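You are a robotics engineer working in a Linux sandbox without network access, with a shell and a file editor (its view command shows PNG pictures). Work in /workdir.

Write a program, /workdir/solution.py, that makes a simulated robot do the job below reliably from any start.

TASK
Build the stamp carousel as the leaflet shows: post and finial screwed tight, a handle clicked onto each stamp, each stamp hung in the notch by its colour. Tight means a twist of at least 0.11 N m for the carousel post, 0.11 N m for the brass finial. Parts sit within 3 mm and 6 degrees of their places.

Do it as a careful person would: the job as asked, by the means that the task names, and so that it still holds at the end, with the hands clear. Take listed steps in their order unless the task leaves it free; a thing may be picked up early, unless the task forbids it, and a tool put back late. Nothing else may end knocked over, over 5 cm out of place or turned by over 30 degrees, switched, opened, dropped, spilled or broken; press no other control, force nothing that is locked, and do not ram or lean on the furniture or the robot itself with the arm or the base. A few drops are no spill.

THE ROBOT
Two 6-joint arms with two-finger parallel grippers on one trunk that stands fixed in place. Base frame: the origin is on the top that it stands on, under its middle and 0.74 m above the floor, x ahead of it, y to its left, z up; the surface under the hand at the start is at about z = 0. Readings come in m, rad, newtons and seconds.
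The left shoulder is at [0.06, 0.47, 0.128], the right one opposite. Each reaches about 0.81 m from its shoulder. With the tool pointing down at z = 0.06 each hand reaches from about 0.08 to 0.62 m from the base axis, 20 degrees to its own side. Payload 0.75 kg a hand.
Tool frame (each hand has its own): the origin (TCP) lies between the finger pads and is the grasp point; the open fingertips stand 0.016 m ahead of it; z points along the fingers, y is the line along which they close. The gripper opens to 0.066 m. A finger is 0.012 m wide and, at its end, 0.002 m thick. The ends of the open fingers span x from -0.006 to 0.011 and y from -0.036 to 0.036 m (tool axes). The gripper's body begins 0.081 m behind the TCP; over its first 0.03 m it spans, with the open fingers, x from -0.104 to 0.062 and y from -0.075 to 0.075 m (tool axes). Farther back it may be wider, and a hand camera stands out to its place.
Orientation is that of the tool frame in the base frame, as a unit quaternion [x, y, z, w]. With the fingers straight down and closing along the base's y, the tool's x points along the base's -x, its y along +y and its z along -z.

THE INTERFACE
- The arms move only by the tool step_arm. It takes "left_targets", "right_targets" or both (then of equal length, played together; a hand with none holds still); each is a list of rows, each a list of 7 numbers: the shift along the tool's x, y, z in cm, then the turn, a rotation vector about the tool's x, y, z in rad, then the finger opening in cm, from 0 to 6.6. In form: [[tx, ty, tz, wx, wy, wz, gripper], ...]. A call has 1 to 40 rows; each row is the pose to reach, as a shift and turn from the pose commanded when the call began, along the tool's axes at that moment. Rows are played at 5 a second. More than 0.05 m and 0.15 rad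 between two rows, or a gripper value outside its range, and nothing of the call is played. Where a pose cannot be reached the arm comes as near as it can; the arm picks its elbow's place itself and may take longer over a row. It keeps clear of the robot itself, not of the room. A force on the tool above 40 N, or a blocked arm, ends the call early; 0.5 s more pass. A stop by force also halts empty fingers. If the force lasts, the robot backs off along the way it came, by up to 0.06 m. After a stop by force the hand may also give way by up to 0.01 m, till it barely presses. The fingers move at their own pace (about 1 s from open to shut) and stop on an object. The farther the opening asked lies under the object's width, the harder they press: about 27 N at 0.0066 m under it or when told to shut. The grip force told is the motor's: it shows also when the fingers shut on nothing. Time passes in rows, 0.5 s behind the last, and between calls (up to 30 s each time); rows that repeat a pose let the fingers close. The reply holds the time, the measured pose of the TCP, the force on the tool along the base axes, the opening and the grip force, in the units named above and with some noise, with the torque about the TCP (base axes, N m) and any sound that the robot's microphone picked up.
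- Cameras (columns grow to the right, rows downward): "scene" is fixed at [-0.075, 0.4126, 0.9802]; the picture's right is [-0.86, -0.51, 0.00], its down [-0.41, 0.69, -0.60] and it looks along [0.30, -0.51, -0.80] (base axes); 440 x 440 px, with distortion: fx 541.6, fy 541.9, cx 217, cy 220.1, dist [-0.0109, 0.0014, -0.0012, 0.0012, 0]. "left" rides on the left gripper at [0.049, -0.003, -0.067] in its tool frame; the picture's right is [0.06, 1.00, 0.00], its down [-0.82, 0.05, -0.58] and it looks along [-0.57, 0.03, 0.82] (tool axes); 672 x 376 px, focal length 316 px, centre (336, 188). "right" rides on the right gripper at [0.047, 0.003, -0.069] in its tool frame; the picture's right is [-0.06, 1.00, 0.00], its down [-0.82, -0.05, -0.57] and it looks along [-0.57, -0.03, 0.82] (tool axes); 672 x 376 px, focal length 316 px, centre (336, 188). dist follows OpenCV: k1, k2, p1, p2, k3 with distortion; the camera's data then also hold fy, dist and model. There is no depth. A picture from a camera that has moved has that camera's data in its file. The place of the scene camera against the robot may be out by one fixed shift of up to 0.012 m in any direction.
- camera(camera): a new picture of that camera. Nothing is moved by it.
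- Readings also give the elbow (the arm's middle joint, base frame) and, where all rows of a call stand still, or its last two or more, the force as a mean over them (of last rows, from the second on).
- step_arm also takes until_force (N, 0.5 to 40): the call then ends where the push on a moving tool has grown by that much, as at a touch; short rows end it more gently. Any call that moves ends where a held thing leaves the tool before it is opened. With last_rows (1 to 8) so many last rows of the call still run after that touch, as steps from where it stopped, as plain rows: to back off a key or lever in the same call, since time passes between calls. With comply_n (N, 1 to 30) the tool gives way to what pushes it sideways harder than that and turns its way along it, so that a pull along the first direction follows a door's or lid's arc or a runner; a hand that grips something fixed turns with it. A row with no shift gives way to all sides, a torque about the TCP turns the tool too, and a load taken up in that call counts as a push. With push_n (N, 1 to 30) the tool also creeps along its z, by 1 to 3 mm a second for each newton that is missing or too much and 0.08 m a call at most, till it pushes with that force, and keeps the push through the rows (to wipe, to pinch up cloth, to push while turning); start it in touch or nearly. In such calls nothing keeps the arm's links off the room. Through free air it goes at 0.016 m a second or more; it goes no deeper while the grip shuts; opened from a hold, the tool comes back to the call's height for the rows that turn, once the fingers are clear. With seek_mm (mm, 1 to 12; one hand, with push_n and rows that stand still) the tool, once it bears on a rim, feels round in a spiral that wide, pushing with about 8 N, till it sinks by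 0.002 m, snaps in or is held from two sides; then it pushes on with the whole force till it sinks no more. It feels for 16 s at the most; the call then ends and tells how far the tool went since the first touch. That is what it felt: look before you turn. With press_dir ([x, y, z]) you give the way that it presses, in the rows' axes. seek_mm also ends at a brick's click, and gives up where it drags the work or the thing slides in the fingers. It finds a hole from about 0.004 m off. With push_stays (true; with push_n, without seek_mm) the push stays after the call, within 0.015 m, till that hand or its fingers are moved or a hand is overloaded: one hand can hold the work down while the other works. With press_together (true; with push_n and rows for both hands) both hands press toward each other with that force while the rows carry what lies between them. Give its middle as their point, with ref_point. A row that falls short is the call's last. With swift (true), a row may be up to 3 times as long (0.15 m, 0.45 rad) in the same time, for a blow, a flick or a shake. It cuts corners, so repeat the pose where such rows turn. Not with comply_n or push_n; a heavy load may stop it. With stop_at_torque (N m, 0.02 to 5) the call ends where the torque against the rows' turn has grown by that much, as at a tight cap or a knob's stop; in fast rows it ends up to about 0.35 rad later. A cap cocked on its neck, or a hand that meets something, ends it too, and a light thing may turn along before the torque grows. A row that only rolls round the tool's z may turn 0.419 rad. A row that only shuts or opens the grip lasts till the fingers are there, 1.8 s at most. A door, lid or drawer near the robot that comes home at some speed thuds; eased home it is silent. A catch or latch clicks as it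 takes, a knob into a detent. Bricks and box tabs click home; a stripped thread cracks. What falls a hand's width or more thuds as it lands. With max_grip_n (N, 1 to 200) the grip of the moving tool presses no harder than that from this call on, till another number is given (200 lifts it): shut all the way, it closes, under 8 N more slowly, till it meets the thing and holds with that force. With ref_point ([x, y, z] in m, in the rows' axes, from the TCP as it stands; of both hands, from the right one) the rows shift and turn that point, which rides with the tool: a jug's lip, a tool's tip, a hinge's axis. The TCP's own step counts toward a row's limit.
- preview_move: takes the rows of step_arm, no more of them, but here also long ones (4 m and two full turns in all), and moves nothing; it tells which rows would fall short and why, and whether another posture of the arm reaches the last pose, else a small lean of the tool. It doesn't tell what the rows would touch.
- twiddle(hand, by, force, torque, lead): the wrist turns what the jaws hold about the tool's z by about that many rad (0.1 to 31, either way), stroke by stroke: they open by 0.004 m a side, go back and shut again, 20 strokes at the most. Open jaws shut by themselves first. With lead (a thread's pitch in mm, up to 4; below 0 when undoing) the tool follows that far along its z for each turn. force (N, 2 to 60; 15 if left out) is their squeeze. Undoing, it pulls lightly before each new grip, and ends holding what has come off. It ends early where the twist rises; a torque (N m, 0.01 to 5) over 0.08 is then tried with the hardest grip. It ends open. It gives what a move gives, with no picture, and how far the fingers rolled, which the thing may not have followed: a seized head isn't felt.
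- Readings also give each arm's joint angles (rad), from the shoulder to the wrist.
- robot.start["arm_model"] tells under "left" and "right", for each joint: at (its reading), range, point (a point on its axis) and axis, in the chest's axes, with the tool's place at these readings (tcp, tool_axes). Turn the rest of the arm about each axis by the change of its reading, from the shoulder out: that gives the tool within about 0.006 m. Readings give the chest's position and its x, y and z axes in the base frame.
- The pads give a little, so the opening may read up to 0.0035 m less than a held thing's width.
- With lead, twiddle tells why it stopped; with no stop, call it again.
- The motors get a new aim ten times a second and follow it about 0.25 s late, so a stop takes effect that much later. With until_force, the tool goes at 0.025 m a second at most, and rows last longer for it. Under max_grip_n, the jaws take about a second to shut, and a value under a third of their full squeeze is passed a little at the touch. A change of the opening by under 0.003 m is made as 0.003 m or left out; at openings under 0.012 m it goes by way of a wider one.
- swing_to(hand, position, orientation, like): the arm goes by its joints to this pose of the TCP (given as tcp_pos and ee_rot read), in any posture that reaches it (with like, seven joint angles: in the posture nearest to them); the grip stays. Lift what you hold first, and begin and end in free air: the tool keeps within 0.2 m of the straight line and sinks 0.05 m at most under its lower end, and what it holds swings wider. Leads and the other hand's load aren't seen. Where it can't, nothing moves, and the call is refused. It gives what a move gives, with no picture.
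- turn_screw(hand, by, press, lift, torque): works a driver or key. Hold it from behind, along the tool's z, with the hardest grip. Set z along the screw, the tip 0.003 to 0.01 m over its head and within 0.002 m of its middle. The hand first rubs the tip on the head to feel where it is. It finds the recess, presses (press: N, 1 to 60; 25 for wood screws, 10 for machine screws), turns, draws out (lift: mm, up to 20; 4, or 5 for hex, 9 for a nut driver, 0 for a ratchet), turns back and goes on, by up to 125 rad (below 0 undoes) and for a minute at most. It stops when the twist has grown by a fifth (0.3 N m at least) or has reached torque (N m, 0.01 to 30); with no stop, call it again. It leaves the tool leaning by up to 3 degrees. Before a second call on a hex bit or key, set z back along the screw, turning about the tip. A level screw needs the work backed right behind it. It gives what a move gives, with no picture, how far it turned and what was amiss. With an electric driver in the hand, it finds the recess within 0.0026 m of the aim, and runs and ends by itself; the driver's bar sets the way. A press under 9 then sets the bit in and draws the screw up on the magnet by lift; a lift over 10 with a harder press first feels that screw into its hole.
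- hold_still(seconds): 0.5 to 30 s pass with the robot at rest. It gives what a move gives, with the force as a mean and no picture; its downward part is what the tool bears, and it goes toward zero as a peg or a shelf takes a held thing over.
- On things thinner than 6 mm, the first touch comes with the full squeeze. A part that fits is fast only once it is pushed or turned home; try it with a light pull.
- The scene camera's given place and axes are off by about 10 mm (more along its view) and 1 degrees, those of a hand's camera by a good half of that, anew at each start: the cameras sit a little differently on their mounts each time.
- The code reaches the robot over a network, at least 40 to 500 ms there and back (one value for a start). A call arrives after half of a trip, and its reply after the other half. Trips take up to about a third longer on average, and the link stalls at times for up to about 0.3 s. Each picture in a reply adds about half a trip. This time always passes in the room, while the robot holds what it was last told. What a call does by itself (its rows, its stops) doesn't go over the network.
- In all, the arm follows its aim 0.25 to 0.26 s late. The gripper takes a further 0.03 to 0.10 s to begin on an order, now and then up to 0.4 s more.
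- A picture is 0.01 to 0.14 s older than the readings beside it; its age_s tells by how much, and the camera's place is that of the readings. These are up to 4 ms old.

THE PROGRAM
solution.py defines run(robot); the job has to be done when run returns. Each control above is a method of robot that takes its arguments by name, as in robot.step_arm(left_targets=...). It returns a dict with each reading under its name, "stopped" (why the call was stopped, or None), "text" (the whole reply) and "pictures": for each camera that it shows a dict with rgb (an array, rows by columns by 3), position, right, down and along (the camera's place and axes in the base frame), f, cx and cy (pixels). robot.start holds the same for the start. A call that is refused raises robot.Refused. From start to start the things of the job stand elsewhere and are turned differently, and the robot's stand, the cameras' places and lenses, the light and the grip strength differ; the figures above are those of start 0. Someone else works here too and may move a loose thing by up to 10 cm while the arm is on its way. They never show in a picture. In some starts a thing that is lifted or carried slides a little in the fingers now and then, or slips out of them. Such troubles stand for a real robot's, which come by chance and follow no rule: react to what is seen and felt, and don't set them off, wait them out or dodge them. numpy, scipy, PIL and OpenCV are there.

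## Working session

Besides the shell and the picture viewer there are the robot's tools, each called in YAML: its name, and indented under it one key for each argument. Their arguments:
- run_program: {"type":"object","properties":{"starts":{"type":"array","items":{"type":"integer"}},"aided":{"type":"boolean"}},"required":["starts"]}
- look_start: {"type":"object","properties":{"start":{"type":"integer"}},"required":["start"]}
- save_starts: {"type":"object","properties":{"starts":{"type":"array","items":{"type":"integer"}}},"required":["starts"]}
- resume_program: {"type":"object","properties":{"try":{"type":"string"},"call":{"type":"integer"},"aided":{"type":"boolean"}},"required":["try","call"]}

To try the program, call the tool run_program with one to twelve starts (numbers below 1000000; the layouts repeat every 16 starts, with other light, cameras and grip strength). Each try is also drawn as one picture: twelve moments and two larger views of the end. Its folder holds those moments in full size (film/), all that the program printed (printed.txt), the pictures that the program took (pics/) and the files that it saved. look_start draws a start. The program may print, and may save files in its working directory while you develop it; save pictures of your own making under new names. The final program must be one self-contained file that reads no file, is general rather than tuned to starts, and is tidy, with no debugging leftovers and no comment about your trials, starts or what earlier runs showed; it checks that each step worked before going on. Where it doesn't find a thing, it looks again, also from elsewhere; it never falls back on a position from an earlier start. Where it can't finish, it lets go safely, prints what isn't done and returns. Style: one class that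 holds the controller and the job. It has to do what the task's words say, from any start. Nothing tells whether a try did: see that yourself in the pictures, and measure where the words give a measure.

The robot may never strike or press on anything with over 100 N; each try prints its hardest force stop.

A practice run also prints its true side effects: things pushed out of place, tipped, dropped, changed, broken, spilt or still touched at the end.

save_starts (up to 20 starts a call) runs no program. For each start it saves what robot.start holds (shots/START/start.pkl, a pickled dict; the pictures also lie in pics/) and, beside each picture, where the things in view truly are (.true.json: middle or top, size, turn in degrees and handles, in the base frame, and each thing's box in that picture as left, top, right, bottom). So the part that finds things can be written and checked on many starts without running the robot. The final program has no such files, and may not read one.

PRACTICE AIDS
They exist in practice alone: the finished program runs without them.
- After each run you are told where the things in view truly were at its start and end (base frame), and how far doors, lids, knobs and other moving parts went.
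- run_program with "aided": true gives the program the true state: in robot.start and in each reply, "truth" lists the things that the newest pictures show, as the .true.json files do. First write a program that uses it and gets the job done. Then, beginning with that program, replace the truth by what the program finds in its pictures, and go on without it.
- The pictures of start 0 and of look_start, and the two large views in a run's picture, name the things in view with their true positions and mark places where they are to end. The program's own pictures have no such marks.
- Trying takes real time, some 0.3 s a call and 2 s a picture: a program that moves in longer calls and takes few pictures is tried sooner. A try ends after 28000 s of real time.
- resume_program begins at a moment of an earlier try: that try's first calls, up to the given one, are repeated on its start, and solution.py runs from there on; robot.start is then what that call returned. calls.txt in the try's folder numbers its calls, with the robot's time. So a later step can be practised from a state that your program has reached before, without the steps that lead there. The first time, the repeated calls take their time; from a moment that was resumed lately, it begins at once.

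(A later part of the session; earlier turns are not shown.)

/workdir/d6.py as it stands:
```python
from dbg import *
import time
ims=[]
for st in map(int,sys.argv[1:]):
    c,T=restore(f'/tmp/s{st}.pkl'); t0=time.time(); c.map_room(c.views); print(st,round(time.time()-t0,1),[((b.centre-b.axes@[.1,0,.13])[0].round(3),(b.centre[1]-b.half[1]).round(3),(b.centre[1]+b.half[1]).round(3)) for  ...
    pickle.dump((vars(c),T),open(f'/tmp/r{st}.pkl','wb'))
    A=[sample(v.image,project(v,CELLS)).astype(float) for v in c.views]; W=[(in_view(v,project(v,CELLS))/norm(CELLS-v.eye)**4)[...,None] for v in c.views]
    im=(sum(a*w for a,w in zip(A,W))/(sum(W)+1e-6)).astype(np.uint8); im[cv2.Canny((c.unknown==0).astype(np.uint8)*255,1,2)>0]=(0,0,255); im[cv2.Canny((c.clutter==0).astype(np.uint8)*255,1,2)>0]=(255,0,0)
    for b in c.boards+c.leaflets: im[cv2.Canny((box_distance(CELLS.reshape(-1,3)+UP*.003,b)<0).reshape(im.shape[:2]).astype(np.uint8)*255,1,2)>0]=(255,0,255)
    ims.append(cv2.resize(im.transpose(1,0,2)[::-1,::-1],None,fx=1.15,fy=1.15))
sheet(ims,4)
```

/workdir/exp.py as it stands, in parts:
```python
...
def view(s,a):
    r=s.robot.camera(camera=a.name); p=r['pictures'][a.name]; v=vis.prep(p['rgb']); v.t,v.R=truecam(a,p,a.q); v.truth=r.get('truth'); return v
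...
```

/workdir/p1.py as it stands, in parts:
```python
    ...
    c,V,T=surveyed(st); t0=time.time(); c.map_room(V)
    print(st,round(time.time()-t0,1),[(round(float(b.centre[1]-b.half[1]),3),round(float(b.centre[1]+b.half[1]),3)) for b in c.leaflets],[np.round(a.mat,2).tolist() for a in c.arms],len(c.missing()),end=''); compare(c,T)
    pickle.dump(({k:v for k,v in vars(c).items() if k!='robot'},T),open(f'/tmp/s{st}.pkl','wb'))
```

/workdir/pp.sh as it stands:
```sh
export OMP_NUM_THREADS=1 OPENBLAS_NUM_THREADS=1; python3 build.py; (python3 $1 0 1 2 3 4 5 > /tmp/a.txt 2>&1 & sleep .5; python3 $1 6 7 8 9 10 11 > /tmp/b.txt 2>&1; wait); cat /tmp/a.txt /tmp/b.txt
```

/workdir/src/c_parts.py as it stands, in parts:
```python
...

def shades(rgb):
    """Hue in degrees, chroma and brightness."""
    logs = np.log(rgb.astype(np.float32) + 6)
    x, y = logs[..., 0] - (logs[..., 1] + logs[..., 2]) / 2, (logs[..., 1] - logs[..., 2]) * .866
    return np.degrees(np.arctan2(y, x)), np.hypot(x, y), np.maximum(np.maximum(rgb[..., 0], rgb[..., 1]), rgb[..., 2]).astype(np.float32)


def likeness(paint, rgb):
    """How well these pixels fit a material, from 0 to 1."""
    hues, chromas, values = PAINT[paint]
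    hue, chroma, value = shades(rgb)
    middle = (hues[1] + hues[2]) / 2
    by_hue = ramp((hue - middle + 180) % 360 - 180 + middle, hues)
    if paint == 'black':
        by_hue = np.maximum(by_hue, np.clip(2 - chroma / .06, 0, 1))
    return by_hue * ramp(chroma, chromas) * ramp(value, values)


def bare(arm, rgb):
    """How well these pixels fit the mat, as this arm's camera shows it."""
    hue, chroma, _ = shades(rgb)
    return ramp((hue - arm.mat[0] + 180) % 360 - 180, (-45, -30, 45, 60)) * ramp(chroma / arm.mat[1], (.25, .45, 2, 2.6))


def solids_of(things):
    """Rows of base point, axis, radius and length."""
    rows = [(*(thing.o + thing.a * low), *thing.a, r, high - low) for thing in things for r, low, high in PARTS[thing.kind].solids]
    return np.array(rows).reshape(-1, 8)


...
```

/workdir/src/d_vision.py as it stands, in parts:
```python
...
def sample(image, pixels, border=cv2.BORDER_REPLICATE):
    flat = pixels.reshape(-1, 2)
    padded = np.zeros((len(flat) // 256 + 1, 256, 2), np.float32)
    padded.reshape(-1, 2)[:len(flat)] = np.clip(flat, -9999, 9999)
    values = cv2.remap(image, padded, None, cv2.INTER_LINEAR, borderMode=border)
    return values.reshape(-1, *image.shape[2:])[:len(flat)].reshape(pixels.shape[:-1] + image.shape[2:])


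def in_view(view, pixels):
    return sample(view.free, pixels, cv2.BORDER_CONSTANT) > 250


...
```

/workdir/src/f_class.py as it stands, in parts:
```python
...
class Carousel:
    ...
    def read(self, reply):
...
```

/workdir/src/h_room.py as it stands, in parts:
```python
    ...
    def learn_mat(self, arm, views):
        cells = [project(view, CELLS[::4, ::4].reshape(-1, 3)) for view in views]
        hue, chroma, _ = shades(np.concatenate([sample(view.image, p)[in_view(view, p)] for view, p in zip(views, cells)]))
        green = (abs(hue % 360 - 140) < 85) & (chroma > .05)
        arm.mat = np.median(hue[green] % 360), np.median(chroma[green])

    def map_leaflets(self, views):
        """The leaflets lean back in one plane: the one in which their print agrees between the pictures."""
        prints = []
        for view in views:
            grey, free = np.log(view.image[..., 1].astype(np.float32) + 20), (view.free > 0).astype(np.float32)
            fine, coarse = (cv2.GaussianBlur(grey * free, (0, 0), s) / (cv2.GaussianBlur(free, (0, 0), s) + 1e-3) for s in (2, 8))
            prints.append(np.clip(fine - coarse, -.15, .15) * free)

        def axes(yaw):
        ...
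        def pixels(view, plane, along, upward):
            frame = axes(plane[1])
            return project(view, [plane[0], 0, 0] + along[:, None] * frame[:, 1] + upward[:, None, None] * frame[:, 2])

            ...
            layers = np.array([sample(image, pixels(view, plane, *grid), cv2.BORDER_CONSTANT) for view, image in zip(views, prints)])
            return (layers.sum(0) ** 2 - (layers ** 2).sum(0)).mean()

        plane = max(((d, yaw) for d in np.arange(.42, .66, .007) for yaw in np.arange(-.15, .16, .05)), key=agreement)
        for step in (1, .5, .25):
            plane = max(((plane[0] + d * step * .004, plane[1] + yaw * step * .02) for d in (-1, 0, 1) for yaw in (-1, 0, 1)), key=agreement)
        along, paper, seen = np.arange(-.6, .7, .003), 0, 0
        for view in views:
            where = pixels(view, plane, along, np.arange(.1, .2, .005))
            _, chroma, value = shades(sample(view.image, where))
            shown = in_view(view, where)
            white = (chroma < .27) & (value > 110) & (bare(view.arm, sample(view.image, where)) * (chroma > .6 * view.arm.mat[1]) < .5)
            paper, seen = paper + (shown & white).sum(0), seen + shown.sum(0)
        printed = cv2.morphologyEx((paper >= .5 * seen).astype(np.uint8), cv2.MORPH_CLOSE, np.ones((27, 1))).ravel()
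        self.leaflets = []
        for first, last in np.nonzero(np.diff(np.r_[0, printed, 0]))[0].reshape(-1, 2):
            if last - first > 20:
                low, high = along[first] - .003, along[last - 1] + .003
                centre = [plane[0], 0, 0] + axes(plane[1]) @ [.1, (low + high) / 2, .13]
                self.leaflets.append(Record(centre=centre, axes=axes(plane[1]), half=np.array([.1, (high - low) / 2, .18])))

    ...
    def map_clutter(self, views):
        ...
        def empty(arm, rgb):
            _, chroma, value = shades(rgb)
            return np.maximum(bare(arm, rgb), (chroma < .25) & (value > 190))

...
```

View /workdir/v/m.png

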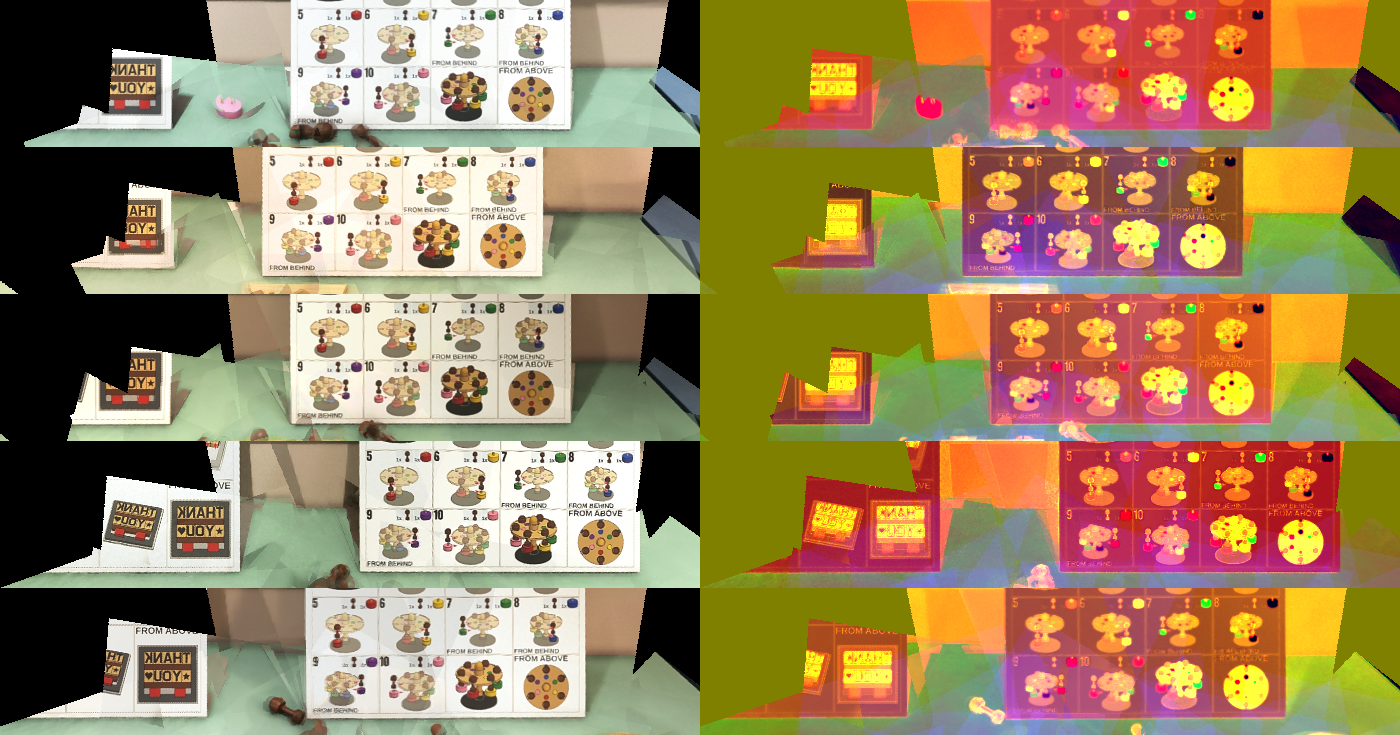

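```bash
cd /workdir; cat > ed.py <<'E'
def sub(f,a,b,n=1):
    f='/workdir/src/'+f; s=open(f).read(); assert a in s,(f,a); open(f,'w').write(s.replace(a,b) if n==0 else s.replace(a,b,n))
def between(f,a,b,new):
    f='/workdir/src/'+f; s=open(f).read(); i=s.index(a); j=s.index(b,i) if b else len(s); open(f,'w').write(s[:i]+new+s[j:])
E
python3 - <<'E'
from ed import *
between('c_parts.py','def shades','def likeness','''def tint(rgb):
    """The colour apart from its brightness, as a complex number."""
    logs = np.log(rgb.astype(np.float32) + 6)
    return logs[..., 0] - (logs[..., 1] + logs[..., 2]) / 2 + .866j * (logs[..., 1] - logs[..., 2])


def shades(rgb):
    """Hue in degrees, chroma and brightness."""
    colour = tint(rgb)
    return np.angle(colour, deg=True), abs(colour), np.maximum(np.maximum(rgb[..., 0], rgb[..., 1]), rgb[..., 2]).astype(np.float32)


''')
between('c_parts.py','def bare','def solids_of','''def bare(arm, rgb):
    """Whether these pixels show the mat, by its tint in this arm's camera."""
    change = (tint(rgb) - arm.mat) * np.exp(-2.1j)
    return (change.real > -.065) & (abs(change) < .2)


''')
between('h_room.py','        hue, chroma, _ = shades(np.conc','    def map_leaflets','''        tints = tint(np.concatenate([sample(view.image, p)[in_view(view, p)] for view, p in zip(views, cells)]))
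        green = tints[(tints * np.exp(-2.1j)).real > .04]
        arm.mat = np.median(green.real) + 1j * np.median(green.imag)

''')
between('h_room.py','            where = pixels(view, plane, along','        self.leaflets = []','''            where = pixels(view, plane, along, np.arange(.012, .09, .003))
            shown = in_view(view, where)
            paper, seen = paper + (shown & ~bare(view.arm, sample(view.image, where))).sum(0), seen + shown.sum(0)
        printed = cv2.morphologyEx((paper >= .7 * seen).astype(np.uint8), cv2.MORPH_OPEN, np.ones((5, 1)))
        printed = cv2.morphologyEx(printed, cv2.MORPH_CLOSE, np.ones((21, 1))).ravel()
''')
sub('h_room.py','np.maximum(bare(arm, rgb), (chroma < .25) & (value > 190))','bare(arm, rgb) | (chroma < .25) & (value > 190)')
E
sed -i 's/,\[np.round(a.mat,2).tolist() for a in c.arms\]//' p1.py; bash pp.sh p1.py; sed -i 's/ t0=time.time(); c.map_room(c.views); print.*/ pass/; /pickle.dump/d' d6.py; python3 d6.py 0 1 2 3 4 5 6 7 8 9 10 11
```

```text
0 6.5 [(-0.38, 0.043), (0.19, 0.7)] 0   [ 4.8   1.46 -6.03 -2.06] han 2.0 z+0.9
1 7.3 [(-0.405, 0.021), (0.195, 0.702)] 0   [ 1.1   1.67 -1.    0.32] whe 1.6 z+0.0
2 6.7 [(-0.604, -0.538), (-0.365, 0.064), (0.238, 0.7)] 0   [ 0.01 -0.51 -4.57  2.09] 
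3 7.0 [(-0.36, 0.063), (0.24, 0.702)] 0   [-2.44 -1.14 -3.31  0.94] 
4 8.0 [(-0.603, -0.534), (-0.357, 0.069), (0.246, 0.702)] 0   [10.57  0.53  3.02  2.07] 
5 7.4 [(-0.602, -0.53), (-0.356, 0.07), (0.247, 0.703)] 0   [-2.83  0.01  3.11  3.17] 
6 7.0 [(-0.602, -0.533), (-0.314, 0.109), (0.244, 0.703)] 0   [ 6.22 -0.26 -4.38  0.06] 
7 6.9 [(-0.604, -0.529), (-0.361, 0.068), (0.242, 0.701)] 0   [-3.05 -0.17 -0.87 -0.64] 
8 6.8 [(-0.464, -0.038), (0.139, 0.7)] 0   [ 1.51  1.37 -9.23  0.51] han 0.8 z-1.5
9 6.6 [(-0.604, -0.532), (-0.358, 0.065), (0.239, 0.701)] 0   [-1.12 -1.77  0.75 -1.61] 
10 6.4 [(-0.603, -0.531), (-0.36, 0.066), (0.24, 0.702)] 0   [-2.33 -0.97 -0.3  -1.01] 
11 7.4 [(-0.357, 0.072), (0.24, 0.702)] 0   [  1.8    2.4  -10.11  -0.23] han 0.9 z+1.5
```

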